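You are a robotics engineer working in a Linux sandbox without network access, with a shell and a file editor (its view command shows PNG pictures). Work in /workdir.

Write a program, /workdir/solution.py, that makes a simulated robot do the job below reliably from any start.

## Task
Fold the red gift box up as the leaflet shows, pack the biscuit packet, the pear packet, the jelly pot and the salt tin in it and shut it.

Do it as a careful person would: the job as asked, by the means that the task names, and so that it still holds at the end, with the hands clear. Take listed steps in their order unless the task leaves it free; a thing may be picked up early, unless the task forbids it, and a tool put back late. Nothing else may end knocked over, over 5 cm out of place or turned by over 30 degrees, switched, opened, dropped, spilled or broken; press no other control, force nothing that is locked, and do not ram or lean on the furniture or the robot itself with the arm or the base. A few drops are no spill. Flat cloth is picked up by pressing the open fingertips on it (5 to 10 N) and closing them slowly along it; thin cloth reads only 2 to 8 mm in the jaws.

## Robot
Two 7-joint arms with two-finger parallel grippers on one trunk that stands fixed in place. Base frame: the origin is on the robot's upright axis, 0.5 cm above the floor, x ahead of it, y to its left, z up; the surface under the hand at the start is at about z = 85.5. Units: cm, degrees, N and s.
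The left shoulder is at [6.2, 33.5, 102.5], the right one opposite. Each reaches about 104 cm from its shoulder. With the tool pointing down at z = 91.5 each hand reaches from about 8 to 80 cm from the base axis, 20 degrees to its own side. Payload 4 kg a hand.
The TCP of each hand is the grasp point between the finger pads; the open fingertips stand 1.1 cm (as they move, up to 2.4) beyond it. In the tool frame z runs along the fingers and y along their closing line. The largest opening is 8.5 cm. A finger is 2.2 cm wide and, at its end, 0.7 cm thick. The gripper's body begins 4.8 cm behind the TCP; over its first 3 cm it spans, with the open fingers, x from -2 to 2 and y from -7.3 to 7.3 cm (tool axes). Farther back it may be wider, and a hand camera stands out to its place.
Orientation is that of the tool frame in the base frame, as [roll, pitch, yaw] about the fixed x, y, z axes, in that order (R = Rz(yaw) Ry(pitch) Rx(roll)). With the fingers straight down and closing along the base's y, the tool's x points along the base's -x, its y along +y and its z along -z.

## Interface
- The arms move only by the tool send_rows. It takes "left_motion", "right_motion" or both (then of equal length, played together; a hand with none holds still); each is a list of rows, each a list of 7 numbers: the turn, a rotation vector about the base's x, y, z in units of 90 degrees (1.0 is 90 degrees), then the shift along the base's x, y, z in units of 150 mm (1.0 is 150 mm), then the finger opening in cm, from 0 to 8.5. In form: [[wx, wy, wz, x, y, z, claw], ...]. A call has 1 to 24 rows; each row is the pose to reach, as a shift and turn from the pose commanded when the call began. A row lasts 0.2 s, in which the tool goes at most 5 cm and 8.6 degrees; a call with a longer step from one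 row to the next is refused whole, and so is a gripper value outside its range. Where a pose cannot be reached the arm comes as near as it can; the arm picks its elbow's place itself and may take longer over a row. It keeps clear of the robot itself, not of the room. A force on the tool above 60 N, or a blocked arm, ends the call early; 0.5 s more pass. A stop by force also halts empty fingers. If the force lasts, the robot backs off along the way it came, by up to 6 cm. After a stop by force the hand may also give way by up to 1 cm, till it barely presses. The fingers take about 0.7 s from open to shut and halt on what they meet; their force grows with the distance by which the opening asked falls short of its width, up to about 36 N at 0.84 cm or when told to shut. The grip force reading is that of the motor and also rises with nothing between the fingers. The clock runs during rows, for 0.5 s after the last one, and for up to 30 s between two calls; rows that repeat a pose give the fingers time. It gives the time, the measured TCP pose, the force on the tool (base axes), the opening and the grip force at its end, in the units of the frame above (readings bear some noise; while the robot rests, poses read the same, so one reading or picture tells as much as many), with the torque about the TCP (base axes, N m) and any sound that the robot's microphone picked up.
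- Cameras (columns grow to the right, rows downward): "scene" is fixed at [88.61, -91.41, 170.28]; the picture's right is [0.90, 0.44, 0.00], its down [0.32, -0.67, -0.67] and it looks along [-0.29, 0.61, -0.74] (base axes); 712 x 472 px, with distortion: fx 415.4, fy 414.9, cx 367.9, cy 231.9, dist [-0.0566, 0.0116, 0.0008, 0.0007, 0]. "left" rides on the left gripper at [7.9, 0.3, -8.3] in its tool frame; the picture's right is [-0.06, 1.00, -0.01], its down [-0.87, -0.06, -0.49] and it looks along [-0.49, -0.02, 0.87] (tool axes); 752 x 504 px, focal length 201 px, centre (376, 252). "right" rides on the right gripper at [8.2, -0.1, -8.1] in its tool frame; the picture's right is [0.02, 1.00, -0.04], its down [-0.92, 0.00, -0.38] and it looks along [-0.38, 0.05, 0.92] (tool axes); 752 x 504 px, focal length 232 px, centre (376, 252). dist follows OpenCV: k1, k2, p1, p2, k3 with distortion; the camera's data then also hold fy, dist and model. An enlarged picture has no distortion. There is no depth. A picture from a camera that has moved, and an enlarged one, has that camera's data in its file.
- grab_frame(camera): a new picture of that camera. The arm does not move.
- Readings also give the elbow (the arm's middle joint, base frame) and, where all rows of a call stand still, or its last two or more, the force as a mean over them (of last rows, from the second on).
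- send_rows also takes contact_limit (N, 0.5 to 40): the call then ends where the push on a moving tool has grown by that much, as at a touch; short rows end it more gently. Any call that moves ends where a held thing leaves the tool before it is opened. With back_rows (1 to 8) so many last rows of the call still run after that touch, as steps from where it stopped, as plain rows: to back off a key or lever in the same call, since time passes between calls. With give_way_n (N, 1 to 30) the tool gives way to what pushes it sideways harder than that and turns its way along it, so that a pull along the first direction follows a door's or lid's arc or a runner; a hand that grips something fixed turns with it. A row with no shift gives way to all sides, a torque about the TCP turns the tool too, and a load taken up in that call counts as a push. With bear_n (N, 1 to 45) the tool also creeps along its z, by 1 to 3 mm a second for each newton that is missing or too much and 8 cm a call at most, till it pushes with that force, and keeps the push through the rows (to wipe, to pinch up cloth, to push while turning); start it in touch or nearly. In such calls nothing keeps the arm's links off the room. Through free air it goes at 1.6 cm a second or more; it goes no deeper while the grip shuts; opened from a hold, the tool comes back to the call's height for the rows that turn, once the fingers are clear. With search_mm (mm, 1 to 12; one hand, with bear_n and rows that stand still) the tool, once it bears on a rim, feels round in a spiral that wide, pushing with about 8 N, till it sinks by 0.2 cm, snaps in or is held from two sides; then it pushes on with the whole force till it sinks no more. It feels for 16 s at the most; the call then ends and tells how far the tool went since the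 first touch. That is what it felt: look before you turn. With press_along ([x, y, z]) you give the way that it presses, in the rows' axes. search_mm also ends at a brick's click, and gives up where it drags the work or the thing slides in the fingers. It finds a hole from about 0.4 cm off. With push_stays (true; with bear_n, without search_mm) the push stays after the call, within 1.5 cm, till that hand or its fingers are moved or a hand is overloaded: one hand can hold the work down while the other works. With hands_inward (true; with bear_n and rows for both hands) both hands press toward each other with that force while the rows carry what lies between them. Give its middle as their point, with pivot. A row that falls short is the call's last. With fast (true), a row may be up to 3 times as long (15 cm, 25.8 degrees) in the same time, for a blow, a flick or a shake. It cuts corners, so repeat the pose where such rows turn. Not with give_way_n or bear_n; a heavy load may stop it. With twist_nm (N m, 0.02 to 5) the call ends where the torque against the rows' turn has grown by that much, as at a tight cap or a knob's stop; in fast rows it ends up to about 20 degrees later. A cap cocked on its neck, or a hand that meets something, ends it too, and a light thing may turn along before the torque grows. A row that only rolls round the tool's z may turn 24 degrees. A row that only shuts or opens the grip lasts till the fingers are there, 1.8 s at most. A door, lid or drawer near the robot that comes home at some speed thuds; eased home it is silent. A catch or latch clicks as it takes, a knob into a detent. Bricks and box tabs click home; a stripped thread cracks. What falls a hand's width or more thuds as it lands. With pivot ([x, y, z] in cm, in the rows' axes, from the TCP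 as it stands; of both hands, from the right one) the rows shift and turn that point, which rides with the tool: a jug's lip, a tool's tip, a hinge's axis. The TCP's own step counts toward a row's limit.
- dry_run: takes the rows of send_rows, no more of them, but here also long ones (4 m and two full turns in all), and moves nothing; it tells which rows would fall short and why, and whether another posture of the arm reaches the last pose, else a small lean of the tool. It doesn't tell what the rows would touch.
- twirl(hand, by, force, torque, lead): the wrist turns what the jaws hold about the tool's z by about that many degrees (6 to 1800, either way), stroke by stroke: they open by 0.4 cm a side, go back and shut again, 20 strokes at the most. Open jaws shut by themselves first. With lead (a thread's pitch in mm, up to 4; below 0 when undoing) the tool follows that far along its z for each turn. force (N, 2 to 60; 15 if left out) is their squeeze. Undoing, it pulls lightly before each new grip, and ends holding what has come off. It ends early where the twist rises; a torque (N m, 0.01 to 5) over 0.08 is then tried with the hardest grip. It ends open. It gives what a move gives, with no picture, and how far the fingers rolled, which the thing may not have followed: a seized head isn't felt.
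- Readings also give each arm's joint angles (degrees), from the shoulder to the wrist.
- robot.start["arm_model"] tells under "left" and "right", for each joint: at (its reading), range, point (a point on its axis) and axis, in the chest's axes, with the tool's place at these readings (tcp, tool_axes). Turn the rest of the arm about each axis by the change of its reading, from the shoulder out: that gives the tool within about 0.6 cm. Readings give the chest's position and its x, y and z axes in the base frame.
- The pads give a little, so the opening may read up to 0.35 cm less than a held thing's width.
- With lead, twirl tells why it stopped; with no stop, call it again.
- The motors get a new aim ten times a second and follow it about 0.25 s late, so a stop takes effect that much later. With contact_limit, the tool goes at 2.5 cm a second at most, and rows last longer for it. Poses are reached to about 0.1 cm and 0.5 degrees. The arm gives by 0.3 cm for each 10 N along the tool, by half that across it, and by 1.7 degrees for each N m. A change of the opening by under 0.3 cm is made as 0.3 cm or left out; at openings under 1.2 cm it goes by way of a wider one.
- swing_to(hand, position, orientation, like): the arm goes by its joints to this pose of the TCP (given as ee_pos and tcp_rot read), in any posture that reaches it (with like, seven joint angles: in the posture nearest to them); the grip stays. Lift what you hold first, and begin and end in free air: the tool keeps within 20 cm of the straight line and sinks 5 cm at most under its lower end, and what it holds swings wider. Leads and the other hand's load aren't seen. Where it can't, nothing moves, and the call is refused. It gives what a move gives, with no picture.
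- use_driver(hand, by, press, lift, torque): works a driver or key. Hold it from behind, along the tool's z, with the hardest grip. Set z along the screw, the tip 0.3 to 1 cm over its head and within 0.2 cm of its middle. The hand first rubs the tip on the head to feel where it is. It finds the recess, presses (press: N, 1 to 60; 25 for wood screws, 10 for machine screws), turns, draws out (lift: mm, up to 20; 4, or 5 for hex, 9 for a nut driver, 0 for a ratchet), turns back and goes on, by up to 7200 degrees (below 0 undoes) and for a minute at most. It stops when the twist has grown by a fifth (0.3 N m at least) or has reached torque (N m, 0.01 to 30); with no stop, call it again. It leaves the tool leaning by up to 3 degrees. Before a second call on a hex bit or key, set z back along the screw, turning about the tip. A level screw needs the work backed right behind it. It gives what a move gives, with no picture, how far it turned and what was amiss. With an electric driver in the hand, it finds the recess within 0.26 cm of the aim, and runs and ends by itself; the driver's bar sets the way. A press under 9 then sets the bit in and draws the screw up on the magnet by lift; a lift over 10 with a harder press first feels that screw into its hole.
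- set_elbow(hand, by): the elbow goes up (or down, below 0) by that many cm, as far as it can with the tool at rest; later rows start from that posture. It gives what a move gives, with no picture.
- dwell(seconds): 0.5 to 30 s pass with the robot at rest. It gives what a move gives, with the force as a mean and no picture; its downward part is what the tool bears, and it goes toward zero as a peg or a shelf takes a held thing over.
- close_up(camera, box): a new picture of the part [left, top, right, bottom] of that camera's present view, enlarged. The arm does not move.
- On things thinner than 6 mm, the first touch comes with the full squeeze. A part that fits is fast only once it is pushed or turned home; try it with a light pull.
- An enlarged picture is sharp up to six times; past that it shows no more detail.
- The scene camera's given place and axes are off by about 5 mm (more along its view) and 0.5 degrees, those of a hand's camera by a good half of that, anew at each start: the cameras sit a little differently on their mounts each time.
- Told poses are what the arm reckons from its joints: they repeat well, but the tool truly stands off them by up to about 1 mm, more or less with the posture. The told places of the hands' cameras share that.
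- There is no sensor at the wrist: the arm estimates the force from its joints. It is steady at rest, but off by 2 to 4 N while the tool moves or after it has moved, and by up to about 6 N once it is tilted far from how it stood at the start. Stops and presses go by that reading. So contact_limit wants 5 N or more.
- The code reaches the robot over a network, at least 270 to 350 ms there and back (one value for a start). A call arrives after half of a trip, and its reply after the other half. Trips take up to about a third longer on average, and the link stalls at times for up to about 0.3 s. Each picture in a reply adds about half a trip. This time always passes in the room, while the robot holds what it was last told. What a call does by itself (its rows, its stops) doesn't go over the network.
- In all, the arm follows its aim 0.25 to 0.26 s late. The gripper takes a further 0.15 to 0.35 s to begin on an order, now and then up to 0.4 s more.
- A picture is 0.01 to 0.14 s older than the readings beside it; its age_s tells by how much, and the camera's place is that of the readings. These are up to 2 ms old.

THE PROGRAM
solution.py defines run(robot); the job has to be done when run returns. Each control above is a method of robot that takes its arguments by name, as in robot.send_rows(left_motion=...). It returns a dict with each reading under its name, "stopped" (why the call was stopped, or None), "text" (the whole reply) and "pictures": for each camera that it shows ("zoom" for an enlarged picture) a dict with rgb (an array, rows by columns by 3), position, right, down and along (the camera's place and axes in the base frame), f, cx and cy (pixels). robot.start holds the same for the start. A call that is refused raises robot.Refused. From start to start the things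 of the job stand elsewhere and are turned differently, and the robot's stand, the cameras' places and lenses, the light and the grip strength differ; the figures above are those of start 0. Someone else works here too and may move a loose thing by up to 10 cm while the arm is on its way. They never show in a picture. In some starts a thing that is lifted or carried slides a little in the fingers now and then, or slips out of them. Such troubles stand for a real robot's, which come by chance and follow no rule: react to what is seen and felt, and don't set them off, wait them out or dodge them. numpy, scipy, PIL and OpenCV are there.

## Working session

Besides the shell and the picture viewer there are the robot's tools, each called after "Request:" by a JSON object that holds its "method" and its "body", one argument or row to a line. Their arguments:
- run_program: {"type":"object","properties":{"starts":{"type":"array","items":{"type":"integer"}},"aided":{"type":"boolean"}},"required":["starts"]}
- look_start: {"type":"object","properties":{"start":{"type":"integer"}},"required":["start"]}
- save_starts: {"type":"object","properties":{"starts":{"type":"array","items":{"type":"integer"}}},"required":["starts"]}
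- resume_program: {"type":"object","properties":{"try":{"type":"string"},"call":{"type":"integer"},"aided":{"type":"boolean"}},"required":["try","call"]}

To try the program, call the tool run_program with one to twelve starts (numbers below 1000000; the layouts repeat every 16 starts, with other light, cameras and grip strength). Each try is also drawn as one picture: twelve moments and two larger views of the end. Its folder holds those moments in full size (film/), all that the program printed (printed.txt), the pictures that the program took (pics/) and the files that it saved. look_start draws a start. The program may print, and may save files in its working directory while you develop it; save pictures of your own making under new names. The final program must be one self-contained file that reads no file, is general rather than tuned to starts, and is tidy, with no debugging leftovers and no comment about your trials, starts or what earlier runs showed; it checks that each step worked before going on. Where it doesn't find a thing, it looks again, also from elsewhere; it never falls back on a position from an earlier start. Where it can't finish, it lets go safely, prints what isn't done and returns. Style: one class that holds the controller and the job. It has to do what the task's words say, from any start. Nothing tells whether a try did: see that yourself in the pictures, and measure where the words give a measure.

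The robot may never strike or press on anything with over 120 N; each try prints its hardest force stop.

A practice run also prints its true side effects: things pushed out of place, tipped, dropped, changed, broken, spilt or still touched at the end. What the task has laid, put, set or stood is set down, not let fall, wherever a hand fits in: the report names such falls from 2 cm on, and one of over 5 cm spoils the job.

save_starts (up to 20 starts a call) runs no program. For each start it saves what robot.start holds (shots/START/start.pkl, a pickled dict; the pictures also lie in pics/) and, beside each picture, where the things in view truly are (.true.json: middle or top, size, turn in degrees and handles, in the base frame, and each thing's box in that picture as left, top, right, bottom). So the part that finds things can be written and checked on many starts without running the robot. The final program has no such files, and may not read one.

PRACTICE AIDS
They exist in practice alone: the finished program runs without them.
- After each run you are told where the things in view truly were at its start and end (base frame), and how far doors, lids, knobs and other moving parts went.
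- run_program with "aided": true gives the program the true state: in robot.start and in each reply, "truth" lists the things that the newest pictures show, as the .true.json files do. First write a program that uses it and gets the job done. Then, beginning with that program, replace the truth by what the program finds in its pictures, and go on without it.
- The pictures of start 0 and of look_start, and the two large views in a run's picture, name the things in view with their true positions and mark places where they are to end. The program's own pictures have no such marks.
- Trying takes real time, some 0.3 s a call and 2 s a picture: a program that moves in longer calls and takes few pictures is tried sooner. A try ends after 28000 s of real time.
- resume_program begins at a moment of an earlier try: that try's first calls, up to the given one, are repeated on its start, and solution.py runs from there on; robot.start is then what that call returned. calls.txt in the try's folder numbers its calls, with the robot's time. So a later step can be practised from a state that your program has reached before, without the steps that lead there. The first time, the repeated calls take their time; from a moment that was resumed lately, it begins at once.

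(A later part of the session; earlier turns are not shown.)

```bash
cd /workdir && cat src/4_fold.py
```

```text
    # Folding the walls

    def pin(self, place, yaw, force):
        """The left fingertip holds the box's floor down."""
        def pose():
            return relaxed("left", self.at([*place, 1.1], tool(yaw, 35, 90)))

        for _ in range(4):
            aimed = self.box
            self.travel("left", shifted(pose(), 7 * UP))
            self.move("left", pose())
            self.look("left right")
            if np.linalg.norm((self.box - aimed)[:2]) < 0.7:
                return self.press("left", force)
            self.move("left", shifted(self.aim["left"], 7 * UP))
        self.require(False, "the box doesn't stay in its place")

    def pry(self, hinge, outward, length, preload):
        """Lift a flat panel's free edge by friction: push it toward its hinge and rise along its arc."""
        way = heading(outward)

        def at(radius, height):
            return self.at(np.r_[hinge, height] + radius * way, tool(outward + 180), corner=(PAD, 0))

        self.travel("right", at(length + 0.7, 8))
        depth = 0.8
        self.move("right", at(length + 0.7, 2), at(length + 0.6, 0.4),
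                  *[at(length - d, -0.2) for d in (-0.6, -0.5, 0.3, depth)])
        for _ in range(4):
            missing = preload - way @ self.force("right")
            if missing < 2 or depth > 2.4:
                break
            depth += missing / STIFFNESS
            self.move("right", at(length - depth, -0.2))
        slid = length - way @ self.axes.T @ (self.measured("right")[0] - at(0, 0)[0])
        self.move("right", *[at(length * cos(a) - slid - (depth - slid) * min(1, (64 - a) / 40), length * sin(a))
                             for a in range(0, 41, 4)])

    def crease(self, hand, way_in, way_out, limit=16):
        """Push a panel well past its place, give the fold time to set and let it spring back. False if it jams."""
        if not self.move(hand, *way_in, step=1.1, contact_limit=limit):
            self.move(hand, way_in[0], backed(way_in[0], 8), step=1.5)
            return False
        self.wait()
        return self.move(hand, *way_out, step=2.0)

    def fold_until(self, hand, panel, least, action, tries=4):
        """Repeat an action till it goes through and the camera sees the panel folded far enough."""
        for _ in range(tries):
            through = action()
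            self.folds[panel] = 90.0
            self.look(hand, panel)
            if through and self.folds[panel] >= least:
                self.folds[panel] = 90.0
                return
        self.require(False, f"the {panel} panel doesn't stay folded")

    def raise_front(self):
        def at(u, v, z):
            return self.at([u, v, z], tool(0), corner=(PAD, 0))

        self.pry([-6.1, 5.5], 180, 5.83, 20)
        self.move("right", at(-7, 5.5, 3.4), at(-11.5, 5.5, 3.4), step=1.2)
        self.move("right", at(-11.5, -1.8, 2.2))
        return self.crease("right", [at(-8, -1.8, 3.4), at(-2.7, -1.8, 3.4), at(-1.95, -1.8, 2.25)],
                           [at(-3.5, -1.8, 4), at(-8.5, -1.8, 4), at(-10, -1.8, 9)], 30)

    def raise_right_back_ear(self):
        def at(v, z):
            return self.at([8.2, -v, z], tool(90), corner=(PAD, 0))

        self.pry([8.2, -9.85], -90, 5.72, 12)
        return self.crease("right", [at(9, 3.4), at(6.8, 3.3), at(5.9, 2.3)], [at(8, 4.3), at(12, 4.3), at(14, 9)])

    def sweep_ear(self, hand, end):
        """Turn in the ear on the hand's side of the upright front (end -1) or back (end 1) wall.

        At the front the finger rises as it goes, so that the ear's corner doesn't dig into the side panel.
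        """
        s = SIDE[hand]

        def at(angle, lift=0.0):
            height = lift + (3.3 if end > 0 else np.interp(angle, [-20, 70], [1.8, 3.0]))
            if hand == "right":
                axes = tool(0)
            elif end < 0:
                axes = tool(50, 20, 130)
            else:
                axes = tool(np.clip(0.7 * angle, 0, 72), 45 - 0.15 * max(0, angle), 115 + 0.25 * max(0, angle))
            normal = np.array([end * cos(angle), s * sin(angle), 0])
            along = np.array([-end * sin(angle), s * cos(angle), 0])
            stand_off = PAD * abs(axes[:, 0] @ normal) + 1.2 * abs(axes[:, 1] @ normal)
            radius = 3.7 if end > 0 and angle < 50 else 4.3
            return relaxed(hand, self.at([6.1 * end, 9.85 * s, height] + radius * along + stand_off * normal, axes))

        first = -22 if end > 0 else -55
        self.travel(hand, backed(at(first), 8))
        if not self.move(hand, at(first), step=1.0, contact_limit=7):
            self.move(hand, backed(at(first), 8), step=1.5)
            return False
        return self.crease(hand, [at(a) for a in np.linspace(first, 155, 20)], [at(a) for a in range(140, 49, -15)] + [at(50, 6)])

    def raise_back(self):
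        """Lever the back wall up by its right ear, stroke by stroke, and keep hold of that ear."""
        def grasp(angle, lean):
            place = np.array([6.1, -9.85, 0]) + rotation(-V, angle) @ [2.1, 0, 2.0]
            return self.at(place, tool(0, lean, 180))

        last_lean = next((a for a in range(42, 32, -1) if stretch("right", self.tipped("right", grasp(90, a))) > NEAREST), 32)
        for _ in range(7):
            angle = self.folds["back"]
            leans = np.arange(max(-35, angle + last_lean - 89.5), 20)
            lean = next((a for a in leans if stretch("right", backed(grasp(angle, a), 5)) < FARTHEST + 1), 20)
            pose = opened(grasp(angle, lean), 6)
            self.travel("right", backed(pose, 5))
            self.move("right", pose, step=1.5)
            top = angle + last_lean - lean
            if 0.1 < self.grip("right", 0) < 0.5:
                hinge, axis = self.point([6.1, 0, 0.1]), -self.axes[:, 1]
                if top > 86:
                    self.let_go("left", 0)
                    self.park("left")
                    self.move("right", *arc(self.aim["right"], hinge, axis, 89.5 - angle))
                    self.press("right", 35)
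                    self.folds["back"] = 91.5
                    if self.back_stands():
                        return self.look("left")
                else:
                    self.move("right", *arc(self.aim["right"], hinge, axis, top - angle))
                    self.wait()
                    self.folds["back"] = 0.6 * top - 7
                    self.move("right", *arc(self.aim["right"], hinge, axis, self.folds["back"] - top))
            self.release_ear()
        self.require(False, "the back wall doesn't come up")

    def back_stands(self):
        """False if the ear has slipped in the jaws, so that the back wall is seen to have sprung back."""
        views, sprung = [self.snap("left")], {**self.folds, "back": 46.0}
        if self.overlap(views, self.box, sprung) > self.overlap(views, self.box, self.folds):
            self.folds = sprung
        return self.folds["back"] > 80

    def release_ear(self, *doubtful):
        self.ease("right")
        self.grip("right", 6)
        self.move("right", backed(self.aim["right"], 5))
        self.look("left right", "back", *doubtful)

    def square_front(self):
        """Push the front wall upright again, so that its ears lie low enough for the side to roll over them."""
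        def at(u, z):
            return relaxed("left", self.at([u, 5, z], tool(0, 20, 160), corner=(PAD, 0)))

        self.travel("left", at(-9, 9))
        self.move("left", at(-9, 4.5), at(-7.5, 4.5), step=1.5)
        self.move("left", at(-6.0, 4.5), step=0.3)
        self.move("left", at(-9, 4.5), at(-8, 10))

    def push_wing_back(self):
        """Bend the left wing backward, out of the way of the rising side panel."""
        way = [relaxed("left", self.at([6 + 4.2 * sin(a), 9.25 + 4.2 * cos(a), 12.3], tool(-40, 35, 140), corner=(PAD, 0)))
               for a in range(-30, 51, 16)]
        self.travel("left", shifted(way[0], -2 * self.axes[:, 0]))
        self.move("left", *way, step=0.8)
        self.wait(2)
        self.move("left", *way[::-1])
        self.folds["left wing"] = -21.0

    def tipped(self, holder, pose, share=1.0):
        """A pose that goes along as the box is tipped over the floor's edge on the holding hand's side."""
        s = SIDE[holder]
        return turned(pose, self.point([0, 10.05 * s, 0]), -s * self.axes[:, 0], share * TIP[holder])

    def raise_side(self, hand):
        """The other hand tips the box so that a finger gets under the side panel and stands it up."""
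        s, holder = SIDE[hand], OTHER[hand]

        def at(radius, angle):
            place = [-0.5, s * (10.2 + radius * cos(angle)), radius * sin(angle)]
            pose = self.at(place, rotation(V, -10) @ tool(-90 * s, 45, 90 * s), corner=(PAD, 0))
            return relaxed(hand, self.tipped(holder, pose))

        self.ease(holder)
        start = self.aim[holder]
        line = arm_line(holder, self.tipped(holder, start))
        shift = max(0, NEAREST - 1 - np.linalg.norm(line)) * heading(azimuth(line))
        tipping = [shifted(self.tipped(holder, start, share), share * shift) for share in np.linspace(0, 1, 10)]
        self.box = self.box + shift
        self.travel(hand, at(14, 20))
        self.move(holder, *tipping)
        self.press(holder, 12)
        self.move(hand, at(12.9, -3), at(10.7, -14), step=1.1)
        way = (10.2, -5), (9.8, 5), (9.4, 20), (9.2, 38), (9.1, 55), (8.3, 66), (7, 76), (5.3, 85), (5, 92)
        raised = self.crease(hand, [at(*place) for place in way], [at(6.5, 70), at(9, 50), at(14, 40)])
        self.ease(holder)
        self.move(holder, *[self.tipped(holder, shifted(start, shift), share) for share in np.linspace(1, 0, 10)])
        self.press(holder, 15)
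        if "back" in self.locked:
            return raised
        if not self.back_stands():
            self.release_ear("left wall")
            self.raise_back()
            return False
        if self.folds["back"] > 90:
            self.slacken_back()
        return raised

    def slacken_back(self):
        """Let the back wall lean out a little, so that the side's rim passes inside its top corner."""
        self.press("right", 7)
        self.ease("right")
        self.move("right", *arc(self.aim["right"], self.point([6.1, 0, 0]), self.axes[:, 1], 4, 1))
        self.press("right", 7)
        self.folds["back"] -= 4

    def roll_side(self, hand):
        """One open finger rolls the lining over the ears; then both squeeze it onto the wall."""
        s, wide = SIDE[hand], 4.2

        def at(v, z, lean, gap=wide, pitch=None):
            axes = rotation(-V, pitch or fitting) @ tool(0, lean, 90 * s)
            return self.at([1, s * v, z], axes, gap, (0, s * gap / 2))

        fitting = next((a for a in range(22, 36) if stretch(hand, at(6, 2.6, 0, pitch=a)) < FARTHEST + 1), 36)
        self.travel(hand, at(20.5, 8.5, 20))
        self.move(hand, at(19.4, 6, 20), *[at(10.4 + r * cos(a), r * sin(a), 13 + a / 5)
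                                           for r, a in zip((9.5, 9, 8.6, 8.3, 8.3), range(45, 86, 10))], step=1.0)
        self.move(hand, *[at(10.4 - r * cos(a), 6 + r * sin(a), 30) for r, a in ((2.3, 70), (2.8, 50), (3.4, 30), (3.7, 10), (3.7, 0))],
                  step=0.5)
        self.move(hand, *[at(10.3 - wide * cos(a), z, a) for a, z in ((20, 4.8), (10, 3.7), (0, 2.6))],
                  step=0.5, turn=3.0)
        for gap in (3.4, 2.6, 1.8, 1.2, 0.3):
            self.move(hand, *[at(10.25 - max(gap, 0.5), 2.2, 0, gap)] * 2)
        doubled = 0.5 < self.gap(hand) < 0.9
        self.let_go(hand)
        return doubled

    def seat_tabs(self, hand):
        """Press on the side wall's rim till its two tabs have clicked into the slots."""
        pose = relaxed(hand, self.at([0, 9.8 * SIDE[hand], 6.3], tool(0, 28, 180), corner=(-PAD, 0)))
        self.travel(hand, shifted(pose, 2 * UP))
        self.grip(hand, 0)
        self.move(hand, pose, step=1.0)
        for force in (10, 18, 28):
            self.press(hand, force)
            self.wait(1)
            self.ease(hand)
            if self.clicks >= 2:
                break
        self.let_go(hand, 0)
        return self.clicks >= 2

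    def wall_grip(self, hand, box=None):
        return self.at([-2.3, 9.85 * SIDE[hand], 3.0], tool(0, 30, 180), box=box)

    def hold_wall(self, hand):
        for _ in range(3):
            pose = opened(self.wall_grip(hand), 3)
            self.travel(hand, shifted(pose, self.axes @ [-2, 0, 7]))
            self.look(hand)
            self.move(hand, opened(self.wall_grip(hand), 3), step=1.5)
            if 0.5 < self.grip(hand, 0) < 0.9:
                return self.press(hand, 12)
            self.let_go(hand)
        self.require(False, f"the {hand} wall can't be held")

    def slide(self, holder, needs, dislike):
        """Slide the box, within the room that the blank took, to where the poses `needs(box)` are in easy reach."""
        room = cv2.convexHull(np.float32([corner for panel in PANELS.values() for corner in panel[3]]))

        def cost(box):
            strains = [strain(*need) ** 2 for need in needs(box) + [(holder, self.wall_grip(holder, box))]]
            return 3 * sum(strains) + dislike(box) + np.abs(box - self.box) @ [0.3, 0.3, 0.1]

        places = []
        for u, v, turn in itertools.product(range(-3, 6), range(-2, 13), range(-40, 41, 5)):
            corners = np.array(PANELS["floor"][3]) @ rotation(UP, turn)[:2, :2].T + [u, v]
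            if all(cv2.pointPolygonTest(room, tuple(corner), True) > -0.6 for corner in corners):
                places.append(np.r_[self.point([u, v, 0], self.blank)[:2], self.blank[2] + turn])
        goal = min(places, key=cost)
        self.ease(holder)
        start, middle, change = self.aim[holder], self.point([0, 0, 0]), goal - self.box
        self.move(holder, *[shifted(turned(start, middle, UP, t * change[2]), [*(t * change[:2]), 0.15])
                            for t in np.linspace(0, 1, 12)])
        self.box = goal
        self.press(holder, 12)

    def toward_leaflet(self, box):
        """Dislike of places that leave the right hand little room on the box's right."""
        side = heading(self.blank[2] + 90)[:2]
        return (12 - side @ (box - self.blank)[:2]) ** 2

    def fold_side(self, hand):
        self.clicks = 0
        self.require(any(self.raise_side(hand) and self.roll_side(hand) for _ in range(4)), f"the {hand} side doesn't roll over")
        parts = [f"{hand} {part}" for part in ("wall", "rim", "lining", "front ear", "back ear")]
        self.folds.update(dict.fromkeys(parts, 90.0), front=89.0, back=88.5)
        self.locked.update(parts, ["front", "back"])
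        for _ in range(3):
            self.look(hand)
            if self.seat_tabs(hand):
                return
        self.require(False, f"the {hand} side doesn't lock")

    def fold_walls(self):
        self.pin([5, 7.5], -40, 40)
        self.fold_until("right", "front", 78, self.raise_front)
        self.fold_until("right", "right front ear", 70, lambda: self.sweep_ear("right", -1))
        self.fold_until("right", "right back ear", 70, self.raise_right_back_ear)
        self.let_go("left", 0)
        self.pin([-1, 4.1], 80, 20)
        self.raise_back()
        self.fold_until("left", "left front ear", 70, lambda: self.sweep_ear("left", -1))
        self.square_front()
        self.push_wing_back()
        self.travel("left", relaxed("left", self.at([0, 19, 10], tool(0, 45, 115))))
        self.look("left")
        self.fold_until("left", "left back ear", 70, lambda: self.sweep_ear("left", 1))
        self.fold_side("left")
        self.hold_wall("left")
        self.let_go("right")
        self.park("right")
        self.slide("left", lambda box: [("right", self.at([0, -v, 6], tool(0, 30, toward), box=box))
                                        for v, toward in ((21, -135), (10, 180))], self.toward_leaflet)
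        self.look("right")
        self.fold_side("right")

    # Creasing the lid's flaps

    def wing_pose(self, hand, u, v, z, gap=4.6, box=None):
        """Jaws astride the upright lid's side; u and v place the near finger from the wing's hinge."""
        s = SIDE[hand]
        return self.at([6.6 + u, s * (9.25 + v), z], tool(-90 * s, 38, 90 * s), gap, (PAD, s * gap / 2), box)

    def fold_wing(self, hand):
        """Sweep the wing round with one finger, then squeeze it toward the lid with both."""
        def at(*place):
            return self.wing_pose(hand, *place)

        self.travel(hand, backed(at(-4, 3.5, 11), 9), backed(at(3.3, 3.5, 11), 7))
        self.move(hand, at(3.3, 3.5, 11), step=2.0)
        self.move(hand, at(1.3, 3.6, 11), at(-1.2, 3.4, 10.6), at(-3.7, 2.6, 9.6), at(-4, 1.6, 10), at(-4, 0.5, 10.8),
                  at(-3.8, -1, 12), at(-3.4, -2, 13), *[at(-2.8, -2.7, 13, 3.0)] * 2, step=0.7)
        self.move(hand, *[at(-1.4, -2.7, 13, 1.6)] * 2, step=1.1)
        self.wait()
        return self.move(hand, at(-3.4, -1, 13), at(-3.4, 1.5, 13), backed(at(-3.4, 1.5, 13), 8), step=2.0)

    def tuck_grip(self, lid, tuck, radius, gap=0.0, box=None):
        """The left jaws on the tuck flap; the lid and the flap lean forward from upright by these angles."""
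        place = LID_HINGE + 2 * V + LID * rotation(-V, lid) @ UP + radius * rotation(-V, tuck) @ UP
        return self.at(place, rotation(-V, tuck) @ tool(90, 38, 90), gap, box=box)

    def fold_tuck(self):
        """Bend the tuck flap forward and the lid backward, which also leaves the box wide open."""
        for _ in range(3):
            lid = self.folds["back"] + self.folds["lid"] - 90
            tuck = lid + self.folds["tuck"]
            self.travel("left", backed(self.tuck_grip(lid, tuck, 7.5, 7), 5), self.tuck_grip(lid, tuck, 7.5, 7))
            self.move("left", self.tuck_grip(lid, tuck, 3, 7), step=1.5)
            held = 0.1 < self.grip("left", 0) < 0.5
            if held:
                way = [self.tuck_grip(*angles, 2) for angles in np.linspace([lid, tuck], [-48, 57], 15)]
                self.move("left", *way)
                self.wait(5)
                self.move("left", *way[:7:-1])
                self.folds.update(lid=-24.0, tuck=62.0)
            self.grip("left", 4)
            self.move("left", backed(self.aim["left"], 9))
            self.look("left", "lid", "tuck")
            if held and self.folds["tuck"] > 40:
                return
        self.require(False, "the tuck flap doesn't stay folded")

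    def crease_lid(self):
        for hand in ("right", "left"):
            holder = OTHER[hand]

            def needs(box):
                poses = [backed(self.wing_pose(hand, 3.3, 3.5, 11, box=box), 7)]
                if hand == "left":
                    poses.append(self.tuck_grip(0, 0, 7.5, box=box))
                return [(hand, pose) for pose in poses]

            if hand == "left":
                self.hold_wall(holder)
                self.let_go(hand)
            self.park(hand)
            self.slide(holder, needs, self.toward_leaflet)
            self.look(hand, "lid")
            self.fold_until(hand, f"{hand} wing", 70, lambda: self.fold_wing(hand))
        self.fold_tuck()
```

```bash
cd /workdir && cat src/5_pack.py src/6_shut.py src/9_tail.py; cat dev/ed.py
```

```text
    # Seeing the things

    def read_labels(self, view, height):
        """Find the things by their labels, taken to lie at this height.

        A label is outlined by its brightness or, where a shadow crosses it, by its hue.
        """
        camera, shades, found = self.camera(view), np.log(view["rgb"] + 8), {}
        bright = list(patches(camera, view["rgb"].min(axis=2), range(24, 245, 8), height))
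        for name, kind in KINDS.items():
            untinted = patches(camera, -shades @ np.float32(kind.tint), np.arange(-1.2, 0.4, 0.06), height)
            for candidates, least in ((bright, 0.06), (untinted, 0.4)):
                labels = [patch for patch in candidates if is_label(kind, patch, camera, shades, least)]
                if labels:
                    patch = min(labels, key=lambda label: label.bias)
                    found[name] = Thing(patch.middle, patch.yaw, patch.along * (5.55 if kind.slim == 1 else 4.24))
                    break
        return found

    def sight_things(self, spot):
        """Look down on a spot from two places, and note the things that both pictures agree on."""
        height, sights, fixed = self.table + 4, [], []
        near_box = np.linalg.norm(spot[:2] - self.box[:2]) < 26
        yaw = azimuth(spot - SHOULDER["left"])
        for s in (-1, 1):
            place = np.r_[spot[:2], self.table + (27 if near_box else 19)] - 7 * heading(yaw) + 5 * s * heading(yaw + 90)
            self.hop("left", relaxed("left", (place, tool(yaw, 8, yaw + 180), 0.0)))
            view = self.snap("left")
            sights.append((self.camera(view)[0], self.read_labels(view, height)))
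        (eye, first), (other_eye, second) = sights
        for name in first.keys() & second.keys():
            ray, other_ray = first[name].top - eye, second[name].top - other_eye
            scale, other_scale = np.linalg.lstsq(np.c_[ray, -other_ray], other_eye - eye, rcond=None)[0]
            top, other_top = eye + scale * ray, other_eye + other_scale * other_ray
            if np.linalg.norm(top - other_top) < 0.4 and 1.8 < top[2] - self.table < 9:
                self.things[name] = Thing((top + other_top) / 2, first[name].yaw, first[name].length * scale)
                fixed.append(name)
        return fixed

    def find_thing(self, name):
        spots = [self.things[name].top] * 2 if name in self.things else [thing.top for thing in self.things.values()]
        spots += [self.point([0, v, 0]) for v in (16, 0)] + [np.array([x, y, 0.0]) for y in (10, 30, 50) for x in (42, 60)]
        self.require(any(name in self.sight_things(spot) for spot in spots), f"the {name} isn't to be seen")

    def obstacles(self, but):
        """Points on the box's edges and round the other things."""
        points = [self.edges[name][0] @ turn.T + shift for name, (turn, shift) in self.assemble(self.box, self.folds).items()]
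        ring = np.array([heading(a) for a in range(0, 360, 9)])
        for name, (top, yaw, length) in self.things.items():
            slim = KINDS[name].slim
            shape = ring if slim == 1 else ring / np.abs(ring).max(axis=1, keepdims=True) * [1, slim, 0]
            if name != but:
                points += [top - depth * UP + length / 2 * shape @ rotation(UP, yaw).T for depth in (0, 1)]
        return np.vstack(points)

    def in_hand(self, name):
        """Where the held thing's label is in the tool frame, going by its size in the picture; None if unseen."""
        view, (position, axes, _) = self.snap("left"), self.measured("left")
        seen = self.read_labels(view, position[2] - 0.5).get(name)
        if seen:
            eye = self.camera(view)[0]
            return axes.T @ (eye + (seen.top - eye) * self.things[name].length / seen.length - position)

    # Packing

    def best_grasp(self, name):
        """The open pose round the thing that leaves the most room to its neighbours."""
        kind, (top, thing_yaw, length) = KINDS[name], self.things[name]
        width, others, choices = kind.slim * length, self.obstacles(name), []
        turns, offsets = (range(0, 360, 10), [0]) if kind.slim == 1 else ((0, 180), np.arange(-2, 1.6, 0.5))
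        for turn, offset, spare in itertools.product(turns, offsets, (2.0, 1.2, 0.7)):
            yaw = thing_yaw + turn
            axes = tool(yaw, kind.lean, yaw + 180)
            tip = top + (offset + 0.7 * sin(kind.lean)) * heading(yaw) + (0.7 + PAD * sin(kind.lean) - kind.height) * UP
            pose = tip - tip_length(width) * axes[:, 2], axes, width + spare
            merit = 5 * min(clearance(pose, others), spare / 2) - strain("left", pose)
            choices.append((merit - 0.5 * abs(offset) - abs(wrapped(yaw - self.box[2])) / 120, pose))
        return max(choices, key=lambda choice: choice[0])[1]

    def squeeze(self, width, force=5.0):
        """Shut the left jaws in their smallest steps till they hold gently."""
        for gap in np.arange(width + 0.1, width - 1.2, -0.31):
            self.grip("left", gap)
            if self.reply["left_gripper_force"] > force / 2:
                return True
        return False

    def unmoved(self, name, tolerance):
        """Look at the thing once more and note its place; False if it is seen to lie otherwise than it did."""
        known = self.things[name]
        seen = self.read_labels(self.snap("left"), known.top[2]).get(name)
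        if not seen or np.linalg.norm(seen.top - known.top) > 15 or abs(seen.length / known.length - 1) > 0.12:
            return True
        self.things[name] = seen._replace(length=known.length)
        turn = 0 if KINDS[name].slim == 1 else wrapped(2 * (seen.yaw - known.yaw)) / 2
        return np.linalg.norm(seen.top - known.top) < tolerance and abs(turn) < 8

    def pick(self, name):
        self.hop("left", shifted(self.best_grasp(name), 7 * UP))
        if not self.unmoved(name, 1.0):
            return False
        pose = self.best_grasp(name)
        self.travel("left", shifted(pose, 7 * UP), shifted(pose, 3.5 * UP))
        if (self.unmoved(name, 0.5) and self.move("left", pose, step=0.4, contact_limit=6) and self.unmoved(name, 0.6)
                and self.squeeze(KINDS[name].slim * self.things[name].length)):
            self.held = name
            return True
        self.grip("left", pose[2])
        self.move("left", shifted(pose, 7 * UP))
        return False

    def carry(self, *poses):
        """Move the held thing; False if it has slipped out."""
        arrived = self.move("left", *poses, step=1.8)
        if self.reply["left_gripper_force"] < 2 and not self.squeeze(self.aim["left"][2] - 0.41):
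            self.held = None
            return False
        self.require(arrived, f"the way of the {self.held} is blocked")
        return True

    def set_down(self, pose):
        """Lower the held thing to the pose, or till it touches, and open just clear of it."""
        self.move("left", opened(pose, self.aim["left"][2]), step=0.3, contact_limit=6)
        self.grip("left", self.gap("left") + 0.6)
        self.held = None

    def put(self, name):
        """Carry the thing into the box and set it down; False if it slips out or is then seen elsewhere."""
        kind, thing, grasp = KINDS[name], self.things[name], self.aim["left"]
        held = self.in_hand(name)
        v = kind.side * (6.45 - kind.slim * thing.length / 2) if kind.side else self.lane()[0]
        level = turned(grasp, thing.top, UP, self.box[2] - azimuth(grasp[1][:, 0]))

        def at(u, v, z):
            return opened(shifted(level, self.point([u, v, z + CARD + kind.height]) - thing.top), self.aim["left"][2])

        entry, outside = min(kind.u, 0.4), np.clip(self.local(thing.top)[1], v, 19)
        if not self.carry(shifted(grasp, (at(0, 0, 8)[0] - grasp[0]) * UP), at(-3, outside, 8), at(-2.5, v, 8), at(entry, v, 8)):
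            return False
        now = self.in_hand(name)
        if held is not None and now is not None:
            level = shifted(level, -level[1] @ (now - held))
        self.look("right")
        if not self.carry(at(entry, v, 7), at(kind.u, v, 3)):
            return False
        self.set_down(at(kind.u, v, 0))
        self.move("left", at(kind.u, v, 3), at(entry, v, 8), step=1.5)
        self.things[name] = Thing(self.point([kind.u, v, CARD + kind.height]), self.box[2], thing.length)
        return self.unmoved(name, 1.5)

    def lane(self):
        """The middle (v) and width of the room between the packets once they lie at the sides."""
        left, right = (kind.side * (8.2 - kind.slim * self.things[name].length) for name, kind in KINDS.items() if kind.side)
        return (left + right) / 2, left - right

    def spread_packets(self):
        """Open the fingers between the packets to shove them to the sides, where the hand doesn't fit."""
        v, width = self.lane()

        def at(u, v, z, gap=0.0):
            return self.at([u, v, z], tool(0, 15, 180), gap)

        self.travel("left", at(0.6, v, 9))
        self.look("right")
        self.move("left", at(0.6, v, 4))
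        if self.move("left", at(0.6, v, 1.1), step=0.4, contact_limit=6):
            self.move("left", *[at(0.6, v, 1.1, gap) for gap in np.linspace(0, width - 2 * FINGER, 8) for _ in range(2)])
            self.grip("left", 3)
        self.move("left", at(0.6, v, 9, 3))

    def make_room(self):
        """Slide the box away from the things, to where both hands reach it for packing and shutting."""
        def needs(box):
            return [("left", self.at([u, v, z], tool(0, lean, 180), box=box))
                    for u, v, lean in ((0.4, 4, 20), (0.4, -4.3, 20), (-2.2, 0, 10)) for z in (1, 9)] + [
                    ("right", self.at([14, 0, 24], tool(0, 20, -120), box=box)),
                    ("right", self.at([8.5, 0, 12], tool(0, 20, -90), box=box))]

        def crowding(box):
            spans = [np.linalg.norm((thing.top - self.point([u, 10, 0], box))[:2])
                     for thing in self.things.values() for u in (-6, 2, 10)]
            return max(0, 16 - min(spans)) ** 2 + 0.3 * self.toward_leaflet(box) ** 0.5

        self.find_thing(next(iter(KINDS)))
        for name in KINDS:
            if name not in self.things:
                self.find_thing(name)
        self.slide("right", needs, crowding)
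        self.let_go("right")
        self.park("right")
        self.look("right")

    def pack(self, name):
        for _ in range(6):
            self.find_thing(name)
            if self.pick(name) and self.put(name):
                break
            self.move("left", shifted(self.aim["left"], 6 * UP))
        else:
            self.require(False, f"the {name} doesn't come to lie in the box")
        if KINDS[name].side < 0:
            self.spread_packets()
        self.travel("left", *[self.at([-3, v, 10], tool(0, 15, 180), 3) for v in (self.local(self.aim["left"][0])[1], 19)])

    # Shutting the lid

    def lid_place(self, lid, radius=LID, tuck=0.0, tuck_radius=0.0, off=0.1):
        """A place on the outer face of the lid or its flap; the lid's angle counts from upright."""
        return LID_HINGE + rotation(-V, lid) @ [0, 0, radius] + rotation(-V, lid + tuck) @ [off, 0, tuck_radius]

    def lower_lid(self):
        """Push the lid over from behind, so that it comes to rest half shut."""
        def at(place):
            return relaxed("right", self.at(place, tool(0, 20, -120), corner=(-PAD, 0)))

        self.travel("right", at([-2, -10, 24]), at([14, 0, 24]))
        self.move("right", at([14, 0, 14.5]))
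        self.move("right", *[at(self.lid_place(a, 10)) for a in range(-22, 84, 15)], step=0.5, contact_limit=10)
        self.wait()
        self.move("right", *[at(self.lid_place(a, 10)) for a in (65, 50, 35, 20)], at([6, 0, 19]), step=1.0)
        self.folds["lid"] = 51.0

    def lid_tool(self):
        """The left tool's axes for work on the lid, in the box frame."""
        return self.axes.T @ relaxed("left", self.at([-3, 0, 16], tool(0, 20, 120)))[1]

    def tuck_in(self, deeper):
        """One right finger backs the box while a left one curls the flap in behind the front wall."""
        def at(lid, tuck, radius=3.0, off=0.1 - deeper):
            return self.at(self.lid_place(lid, LID, tuck, radius, off), self.lid_tool(), corner=(PAD, 0))

        stops = [self.at([u, 0, z], tool(0, 20, -90)) for u, z in ((8.7, 14), (8.7, 3), (7.5, 3))]
        self.travel("right", stops[0])
        self.move("right", *stops, step=1.5)
        self.travel("left", at(50, 62, off=5))
        self.move("left", *[at(*angles) for angles in ((50, 62), (54, 70), (58, 80), (59, 95), (60, 109), (66, 109),
                                                       (71, 109), (72, 100), (72, 90))], step=0.5)
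        self.move("left", at(72, 90, 3, 1.5), at(72, 90, -6, 1.5), step=1.5)
        self.move("right", *stops[1::-1], step=2.0)
        self.folds.update(lid=76.0, tuck=95.0)

    def press_lid(self):
        def at(lid):
            return self.at(self.lid_place(lid, 11), self.lid_tool(), corner=(-PAD, 0))

        self.travel("left", at(50))
        self.move("left", *[at(a) for a in (70, 78, 84, 88, 90, 92)], step=0.5, contact_limit=14)
        home = self.measured("left")[0][2] < at(88)[0][2]
        self.wait()
        self.move("left", at(50), step=1.5)
        if home:
            self.folds.update(lid=92.0, tuck=88.0)
        return home

    def lid_angle(self):
        self.park("right")
        self.park("left")
        self.look("left right", "lid")
        return self.folds["lid"]

    def shut(self):
        self.lid_angle()
        for deeper in (0, 0.3, 0.6, 0.3):
            if self.folds["lid"] < 40:
                self.lower_lid()
                if self.lid_angle() < 40:
                    continue
            self.tuck_in(deeper)
            if self.lid_angle() > 64 and self.press_lid() and self.lid_angle() > 84:
                return
        self.require(False, "the lid doesn't stay shut")

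    # The job

    def give_up(self):
        """Set down what is held and take both hands off."""
        with contextlib.suppress(self.robot.Refused):
            if self.held:
                self.set_down(shifted(self.aim["left"], (self.table - fingertip(self.aim["left"])[2]) * UP))
            for hand in SIDE:
                self.let_go(hand, max(2.5, self.aim[hand][2]))

    def run(self):
        steps = {"find the box": self.survey, "fold its walls": self.fold_walls, "crease its lid": self.crease_lid,
                 "make room for packing": self.make_room,
                 **{f"pack the {name}": functools.partial(self.pack, name) for name in KINDS},
                 "shut the box": self.shut}
        try:
            for what, step in steps.items():
                step()
                self.done.append(what)
        except (RuntimeError, self.robot.Refused) as trouble:
            self.give_up()
            print(f"Stopped: {trouble}. Not done: {', '.join(what for what in steps if what not in self.done)}.")
        else:
            print("The box is folded, packed and shut.")


def run(robot):
    GiftBoxJob(robot).run()
def P(f): return '/workdir/'+(f if '.' in f else f'src/{f}.py')
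def sub(f,a,b):
    f=P(f); s=open(f).read(); assert s.count(a)==1,(f,a,s.count(a)); open(f,'w').write(s.replace(a,b))
def between(f,a,b,new):
    f=P(f); s=open(f).read(); i=s.index(a); j=s.index(b,i) if b else len(s); open(f,'w').write(s[:i]+new+s[j:])
```

```bash
cd /workdir && ./lg 055_start50 362 378; echo ------55; ./lg 055_start55 358 370; echo -----56; ./lg 055_start56 310 322; grep -h "held thing" runs/055_start50/calls.txt | head -3
```

```text
363 hop/travel l[-31.8,33.5,16.5] F[0,-2,1] g0.0 D47
SIGHT salt[0.07, -0.01, 0.03]L0.01
365 hop/travel l[-23.6,31.8,9.7] F[-1,-1,1] g7.08 D47
UNMOVED True salt[0.07, -0.03, 0.03]L0.01
367 pick/travel l[-23.6,31.8,6.2] F[1,-1,1] g7.08 D45
UNMOVED True salt[0.07, -0.05, 0.03]L0.01
369 pick l[-23.6,31.9,2.7] F[0,-1,2] g7.08 D43
UNMOVED True salt[0.07, -0.05, 0.03]L0.01
371 squeeze/grip l[-23.5,31.9,2.3] F[0,-1,2] g5.16 D43
372 squeeze/grip l[-23.5,31.8,2.2] F[0,-1,2] g4.92/34.5 D43
INHAND [ 0.28 -0.01  0.32]
374 put/carry l[-23.5,31.8,3.5] F[-1,-1,0] g4.92/3.3 D44 salt[-23.6,31.8,3.9]y50t0 !STOP stopped in row 1 (left hand): the held thing left the tool; the comman
Traceback (most recent call last):
  File "solution.py", line 1339, in run
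    step()
    ~~~~^^
  File "solution.py", line 1245, in pack
    if self.pick(name) and self.put(name):
                           ~~~~~~~~^^^^^^
  File "solution.py", line 1187, in put
    if not self.carry(shifted(grasp, (at(0, 0, 8)[0] - grasp[0]) * UP), at(-3, outside, 8), at(-2.5, v, 8), at(entry, v, 8)):
           ~~~~~~~~~~^^^^^^^^^^^^^^^^^^^^^^^^^^^^^^^^^^^^^^^^^^^^^^^^^^^^^^^^^^^^^^^^^^^^^^^^^^^^^^^^^^^^^^^^^^^^^^^^^^^^^^^
  File "solution.py", line 1167, in carry
    self.require(arrived, f"the way of the {self.held} is blocked")
    ~~~~~~~~~~~~^^^^^^^^^^^^^^^^^^^^^^^^^^^^^^^^^^^^^^^^^^^^^^^^^^^
  File "solution.py", line 656, in require
    raise RuntimeError(trouble)
RuntimeError: the way of the salt tin is blocked

375 give_up/set_down l[-23.6,31.9,1.5] F[0,-1,2] g4.92/34.3 D43 salt[-23.7,31.8,2.7]y50t0 !STOP stopped in row 9 (left hand): the force on the tool changed by as much
376 set_down/grip l[-23.6,31.8,1.5] F[0,-1,2] g5.48 D43
377 let_go/grip l[-23.6,31.9,1.5] F[0,-1,2] g5.48 D43
378 give_up/let_go l[-24.3,31.8,11.5] F[-1,-2,1] g5.52 D47
------55
UNMOVED True salt[0.07, -0.13, 0.09]L0.01
359 pick l[-3.5,25.8,2.6] F[1,0,2] g7.2 D41
UNMOVED True salt[0.1, -0.12, 0.09]L0.01
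361 squeeze/grip l[-3.4,25.8,2.2] F[1,1,2] g5.29 D41
362 squeeze/grip l[-3.4,25.8,2.2] F[1,0,2] g5.15/18.7 D41
INHAND [0.31 0.04 0.33]
364 put/carry l[-3.1,22.2,9.0] F[2,0,1] g4.99 D46 salt[-3.0,23.2,3.4]y57t23 !STOP stopped in row 7 (left hand): the held thing left the tool; the comman
365 squeeze/grip l[-3.1,22.1,9.0] F[2,0,1] g4.67 D46 salt[-3.5,22.5,2.6]y55t0
366 squeeze/grip l[-3.1,22.1,8.9] F[2,0,1] g4.39 D46
367 squeeze/grip l[-3.1,22.1,8.9] F[2,0,1] g4.07 D46
368 squeeze/grip l[-3.1,22.1,8.9] F[2,0,1] g3.8 D46
369 squeeze/grip l[-3.1,22.1,8.8] F[2,0,1] g3.47 D46
370  l[-3.1,22.1,14.9] F[-1,0,1] g3.47 D49
-----56
UNMOVED True bisc[-0.01, -0.04, 0.12]L0.03y1
311 pick l[8.3,31.6,2.9] F[0,1,1] g6.19 D58
UNMOVED True bisc[0.0, -0.03, 0.12]L0.03y1
313 squeeze/grip l[8.3,31.7,2.6] F[0,0,1] g4.31 D58
314 squeeze/grip l[8.3,31.8,2.5] F[0,0,1] g4.17/4.0 D58
INHAND [ 0.27 -0.02  0.73]
316 put/carry l[7.8,31.2,9.2] F[0,-1,0] g4.0 D60 bisc[8.3,31.3,2.7]y87t0 !STOP stopped in row 5 (left hand): the held thing left the tool; the comman
317 squeeze/grip l[7.8,31.2,9.2] F[0,-1,0] g3.72 D60
318 squeeze/grip l[7.8,31.2,9.2] F[0,-1,0] g3.39 D60
319 squeeze/grip l[7.8,31.3,9.1] F[0,-1,0] g3.11 D60
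320 squeeze/grip l[7.8,31.3,9.1] F[0,-1,0] g2.8 D60
321 squeeze/grip l[7.8,31.3,9.1] F[0,-1,0] g2.52 D60
322  l[7.8,31.4,15.1] F[0,-1,-1] g2.52 D62
```

```bash
cd /workdir && for s in 61 63 57 49; do echo "--- $s"; ./lg 055_start$s 19 34; done
```

```text
--- 61
FIT [157, 124, 146, 231, 171, 168]
SURVEY [ 52.6 -26.5  -9. ] [0.04, 0.11, -0.03] dz -0.07 {'left': [-0.15, 0.21, -0.26, -0.01, 0.0, 0.06, -0.14], 'right': [-0.11, -0.02, 0.08, -0.05, -0.13, 0.1, -0.03]}
20 pin/travel l[5.0,7.5,8.1] F[-1,2,0] g0.0 D68
21 pin l[5.0,7.5,1.1] F[-1,2,0] g0.0 D66
LOOK [0.05, 0.05, -0.0] moved [-0.0, 0.1, -0.0] []
25 pin/press l[4.9,7.5,0.8] F[2,-1,15] g0.0 D65
26 pry/travel r[-13.7,5.5,8.0] F[-1,-2,-1] g0.0 D44
27 raise_front/pry r[-13.5,5.5,-0.1] F[-20,-1,7] g0.0 D41
28 raise_front/pry r[-11.2,5.5,3.8] F[-1,-1,-1] g0.0 D44
29 raise_front r[-12.6,5.5,3.5] F[0,0,-1] g0.0 D42
30 raise_front r[-12.6,-1.8,2.2] F[-1,0,-1] g0.0 D39
31 raise_front/crease r[-3.0,-1.8,2.2] F[-1,-1,0] g0.0 D47
33 raise_front/crease r[-11.0,-1.8,9.1] F[0,0,-2] g0.0 D44
--- 63
FIT [202, 176, 184, 248, 164, 198]
SURVEY [57.9 -8.6  5.8] [-0.04, -0.06, 0.25] dz -0.01 {'left': [-0.41, 0.04, -0.25, 0.15, 0.03, -0.41, -0.18], 'right': [-0.09, -0.17, -0.26, 0.12, 0.23, -0.1, -0.05]}
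20 pin/travel l[5.0,7.5,8.1] F[-2,0,2] g0.0 D60
21 pin l[4.9,7.5,1.1] F[-1,0,0] g0.0 D57
LOOK [-0.02, -0.06, 0.28] moved [-0.0, -0.0, -0.0] []
25 pin/press l[4.9,7.6,0.6] F[0,-2,16] g0.0 D56
26 pry/travel r[-13.8,5.4,7.9] F[-1,1,0] g0.0 D54
27 raise_front/pry r[-13.2,5.5,-0.2] F[-17,-2,6] g0.0 D52
28 raise_front/pry r[-13.2,5.5,-0.2] F[-20,-3,7] g0.0 D52
29 raise_front/pry r[-11.1,5.5,3.7] F[0,-1,-2] g0.0 D54
30 raise_front r[-12.6,5.5,3.3] F[-1,0,0] g0.0 D53
31 raise_front r[-12.6,-1.8,2.1] F[0,0,0] g0.0 D49
32 raise_front/crease r[-2.9,-1.8,2.1] F[-1,1,1] g0.0 D58
34 raise_front/crease r[-11.1,-1.8,8.9] F[0,0,0] g0.0 D53
--- 57
FIT [162, 133, 157, 236, 202, 202]
SURVEY [ 52.1 -17.2  -4.4] [-0.02, -0.04, -0.57] dz -0.05 {'left': [-0.29, 0.15, -0.01, 0.17, -0.05, -0.59, -0.11], 'right': [-0.2, -0.04, 0.14, 0.06, -0.08, -0.24, -0.08
20 pin/travel l[5.0,7.5,8.1] F[0,-4,-2] g0.0 D61
21 pin l[5.0,7.5,1.1] F[0,-2,0] g0.0 D59
LOOK [-0.0, -0.06, -0.53] moved [-0.0, 0.0, -0.0] []
25 pin/press l[4.9,7.6,0.6] F[0,-3,14] g0.0 D58
26 pry/travel r[-13.7,5.5,8.0] F[2,-2,1] g0.0 D47
27 raise_front/pry r[-13.0,5.5,-0.3] F[-13,3,3] g0.0 D44
28 raise_front/pry r[-13.0,5.5,-0.3] F[-20,1,5] g0.0 D44
29 raise_front/pry r[-11.2,5.5,3.7] F[-5,-1,2] g0.0 D47 FW=46
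30 raise_front r[-12.6,5.5,3.4] F[2,1,1] g0.0 D45 FW=36
31 raise_front r[-12.5,-1.8,2.2] F[0,2,-1] g0.0 D41
32 raise_front/crease r[-3.2,-1.8,2.6] F[-6,-2,9] g0.0 D49 FW=148 LFE=-18 RFE=-18
33 crease/wait FW=150 LFE=-28 RFE=-28
34 raise_front/crease r[-11.0,-1.8,9.0] F[1,-1,0] g0.0 D46 FW=89 LFE=-13 RFE=-13
--- 49
FIT [205, 184, 168, 244, 186, 181]
SURVEY [ 44.8 -17.8 -25.3] [-0.03, -0.05, 0.34] dz -0.03 {'left': [-0.11, 0.04, -0.11, -0.06, 0.07, -0.08, -0.09], 'right': [-0.14, 0.03, -0.05, -0.4, 0.08, -0.45, -0.16]
20 pin/travel l[4.9,7.5,8.1] F[-1,1,-1] g0.0 D65
21 pin l[5.0,7.5,1.1] F[-1,1,-2] g0.0 D63
LOOK [0.01, -0.07, 0.34] moved [-0.0, 0.0, 0.0] []
25 pin/press l[4.9,7.5,0.7] F[0,0,16] g0.0 D62
26 pry/travel r[-13.7,5.5,8.0] F[-1,-1,2] g0.0 D46
27 raise_front/pry r[-13.0,5.6,0.1] F[-14,-4,10] g0.0 D43
28 raise_front/pry r[-13.0,5.6,0.1] F[-22,-3,10] g0.0 D43
29 raise_front/pry r[-11.5,5.4,3.8] F[-12,-7,7] g0.0 D45 FW=41 box[0.2,-0.1,1.3]t0
30 raise_front r[-12.5,5.5,3.4] F[2,-1,2] g0.0 D44 FW=36 box[0.2,-0.1,1.3]t0
31 raise_front r[-12.5,-1.7,2.1] F[2,1,1] g0.0 D38 box[0.2,-0.1,1.3]t0
32 raise_front/crease r[-3.1,-1.7,2.6] F[-8,-2,12] g0.0 D43 FW=148 LFE=-18 RFE=-18 box[0.2,-0.1,1.3]t0
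33 crease/wait FW=150 LFE=-29 RFE=-29 box[0.2,-0.1,1.3]t0
34 raise_front/crease r[-11.0,-1.7,9.0] F[-1,-1,1] g0.0 D42 FW=89 LFE=-13 RFE=-13 box[0.2,-0.1,1.3]t0
```

```bash
cd /workdir && ls runs/055_start55 runs/055_start61; cat runs/055_start55/printed.txt | head; tail -3 runs/055_start55/calls.txt; for s in 61 63; do echo "--- $s"; ./lg 055_start$s 34 70 | head -50; done
```

```text
runs/055_start55:
calls.txt
film
film.png
log.txt
pics
printed.txt
recs.pkl
solution.py

runs/055_start61:
calls.txt
film
film.png
log.txt
pics
printed.txt
recs.pkl
solution.py
The box is folded, packed and shut.
431 953.4 s grab_frame
432 954.0 s grab_frame
433 955.0 s grab_frame
--- 61
LOOK [-0.07, 0.01, -0.18] moved [0.0, 0.0, 0.2] [('FW', 100, 0.0)]
36 sweep_ear/travel r[-10.5,-11.0,9.8] F[1,0,0] g0.0 D43
37 sweep_ear r[-10.6,-11.0,1.7] F[-1,-1,0] g0.0 D39
38 sweep_ear/crease r[-2.9,-6.6,3.1] F[0,-1,-2] g0.0 D47
40 sweep_ear/crease r[-3.8,-13.8,8.7] F[0,0,-2] g0.0 D48
LOOK [-0.03, 0.08, -0.19] moved [-0.0, -0.1, 0.0] [('RFE', 90, -0.0)]
43 pry/travel r[8.2,-17.4,7.9] F[-1,-2,-1] g0.0 D58
44 raise_right_back_ear/pry r[8.3,-16.5,0.0] F[-2,-9,4] g0.0 D55
45 raise_right_back_ear/pry r[8.3,-16.5,0.0] F[-3,-11,4] g0.0 D55
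46 raise_right_back_ear/pry r[8.3,-15.1,3.8] F[0,-7,3] g0.0 D57 RBE=41
47 raise_right_back_ear/crease r[8.2,-6.9,2.2] F[-1,-1,-1] g0.0 D56 RBE=152
49 raise_right_back_ear/crease r[8.2,-15.1,9.0] F[-2,0,-2] g0.0 D59 RBE=90
LOOK [-0.08, 0.01, -0.31] moved [0.1, 0.2, 0.1] [('RBE', 88, 90.3)]
52 let_go/ease l[4.8,7.4,0.8] F[2,0,18] g0.0 D65
53 let_go l[4.4,10.1,8.2] F[0,1,0] g0.0 D66 box[-0.3,0.2,0.7]t0
54 pin/travel l[-1.0,4.1,8.1] F[-1,3,0] g0.0 D64 box[-0.3,0.2,0.7]t0
55 pin l[-1.0,4.0,1.1] F[-2,2,3] g0.0 D62 box[-0.3,0.2,0.7]t0
LOOK [0.04, 0.01, 0.38] moved [-0.3, 0.2, 0.3] []
59 pin/press l[-0.7,4.0,0.9] F[0,1,13] g0.0 D61
60 raise_back/travel r[10.4,-9.8,7.1] F[-1,-2,0] g6.04 D71
61 raise_back r[8.4,-9.8,2.4] F[0,-1,1] g6.04 D68
62 raise_back/grip r[8.2,-9.8,1.9] F[0,-1,0] g0.2 D68
63 raise_back r[5.5,-9.8,2.8] F[2,1,-4] g0.2 D30 BW=64
65 raise_back r[6.7,-9.9,2.8] F[-4,-2,0] g0.2 D50 BW=30
66 release_ear/grip r[6.8,-9.8,3.3] F[-2,-1,-1] g6.0 D50
67 raise_back/release_ear r[6.0,-9.8,8.3] F[-1,-2,-2] g6.0 D51
LOOK [-0.09, 0.11, 0.12] moved [-0.1, -0.0, -0.7] [('BW', 30, 29.7)]
--- 63
34 raise_front/crease r[-11.1,-1.8,8.9] F[0,0,0] g0.0 D53
LOOK [-0.12, -0.07, -0.4] moved [0.2, 0.0, 0.7] [('FW', 1, 0.7)]
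37 pry/travel r[-13.7,5.5,7.9] F[0,-2,-1] g0.0 D54
38 raise_front/pry r[-13.3,5.4,-0.3] F[-20,-3,6] g0.0 D51
39 raise_front/pry r[-11.2,5.4,3.6] F[-3,0,-3] g0.0 D54
40 raise_front r[-12.6,5.5,3.3] F[0,0,1] g0.0 D53
41 raise_front r[-12.6,-1.8,2.1] F[-1,1,0] g0.0 D49
42 raise_front/crease r[-3.1,-1.8,2.1] F[-1,1,2] g0.0 D58
44 raise_front/crease r[-11.2,-1.8,8.9] F[1,-1,-1] g0.0 D53
LOOK [-0.13, -0.04, -0.08] moved [0.1, -0.0, 0.7] [('FW', 1, 1.1)]
47 pry/travel r[-13.8,5.5,7.9] F[0,0,0] g0.0 D54
48 raise_front/pry r[-13.4,5.5,-0.4] F[-20,-1,6] g0.0 D51
49 raise_front/pry r[-11.3,5.5,3.6] F[-2,0,-2] g0.0 D54
50 raise_front r[-12.7,5.5,3.3] F[1,0,-2] g0.0 D53
51 raise_front r[-12.6,-1.8,2.1] F[-1,0,-1] g0.0 D49
52 raise_front/crease r[-3.0,-1.8,2.1] F[-1,-1,2] g0.0 D58
54 raise_front/crease r[-11.1,-1.8,9.0] F[0,0,-2] g0.0 D54
LOOK [-0.14, -0.04, -0.34] moved [0.1, 0.0, 0.3] [('FW', 1, 1.2)]
57 pry/travel r[-13.7,5.4,7.9] F[0,0,0] g0.0 D54
58 raise_front/pry r[-13.5,5.5,-0.3] F[-22,-3,7] g0.0 D51
59 raise_front/pry r[-11.3,5.6,3.6] F[-1,-1,0] g0.0 D54
60 raise_front r[-12.7,5.5,3.3] F[0,-1,0] g0.0 D53
61 raise_front r[-12.6,-1.8,2.1] F[-2,1,0] g0.0 D49
62 raise_front/crease r[-3.0,-1.8,2.1] F[-1,0,1] g0.0 D58
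64 raise_front/crease r[-11.1,-1.8,8.9] F[1,0,-1] g0.0 D54
LOOK [-0.11, -0.06, 0.37] moved [0.1, 0.0, 0.3] [('FW', 2, 1.2)]
Traceback (most recent call last):
  File "solution.py", line 1339, in run
    step()
    ~~~~^^
  File "solution.py", line 964, in fold_walls
    self.fold_until("right", "front", 78, self.raise_front)
    ~~~~~~~~~~~~~~~^^^^^^^^^^^^^^^^^^^^^^^^^^^^^^^^^^^^^^^^
  File "solution.py", line 713, in fold_until
    self.require(False, f"the {panel} panel doesn't stay folded")
    ~~~~~~~~~~~~^^^^^^^^^^^^^^^^^^^^^^^^^^^^^^^^^^^^^^^^^^^^^^^^^
  File "solution.py", line 656, in require
    raise RuntimeError(trouble)
RuntimeError: the front panel doesn't stay folded

67 let_go/ease l[4.7,7.6,0.6] F[1,0,15] g0.0 D57
68 let_go/grip l[4.8,7.5,0.9] F[-2,-1,3] g2.55 D57 box[0.1,0.3,-0.6]t0
69 give_up/let_go l[4.3,10.1,8.7] F[-2,0,-1] g2.49 D58 box[-0.0,0.4,-0.6]t0
70 let_go/grip r[-11.1,-1.7,9.0] F[1,0,-1] g2.49 D54 box[-0.0,0.4,-0.6]t0
```

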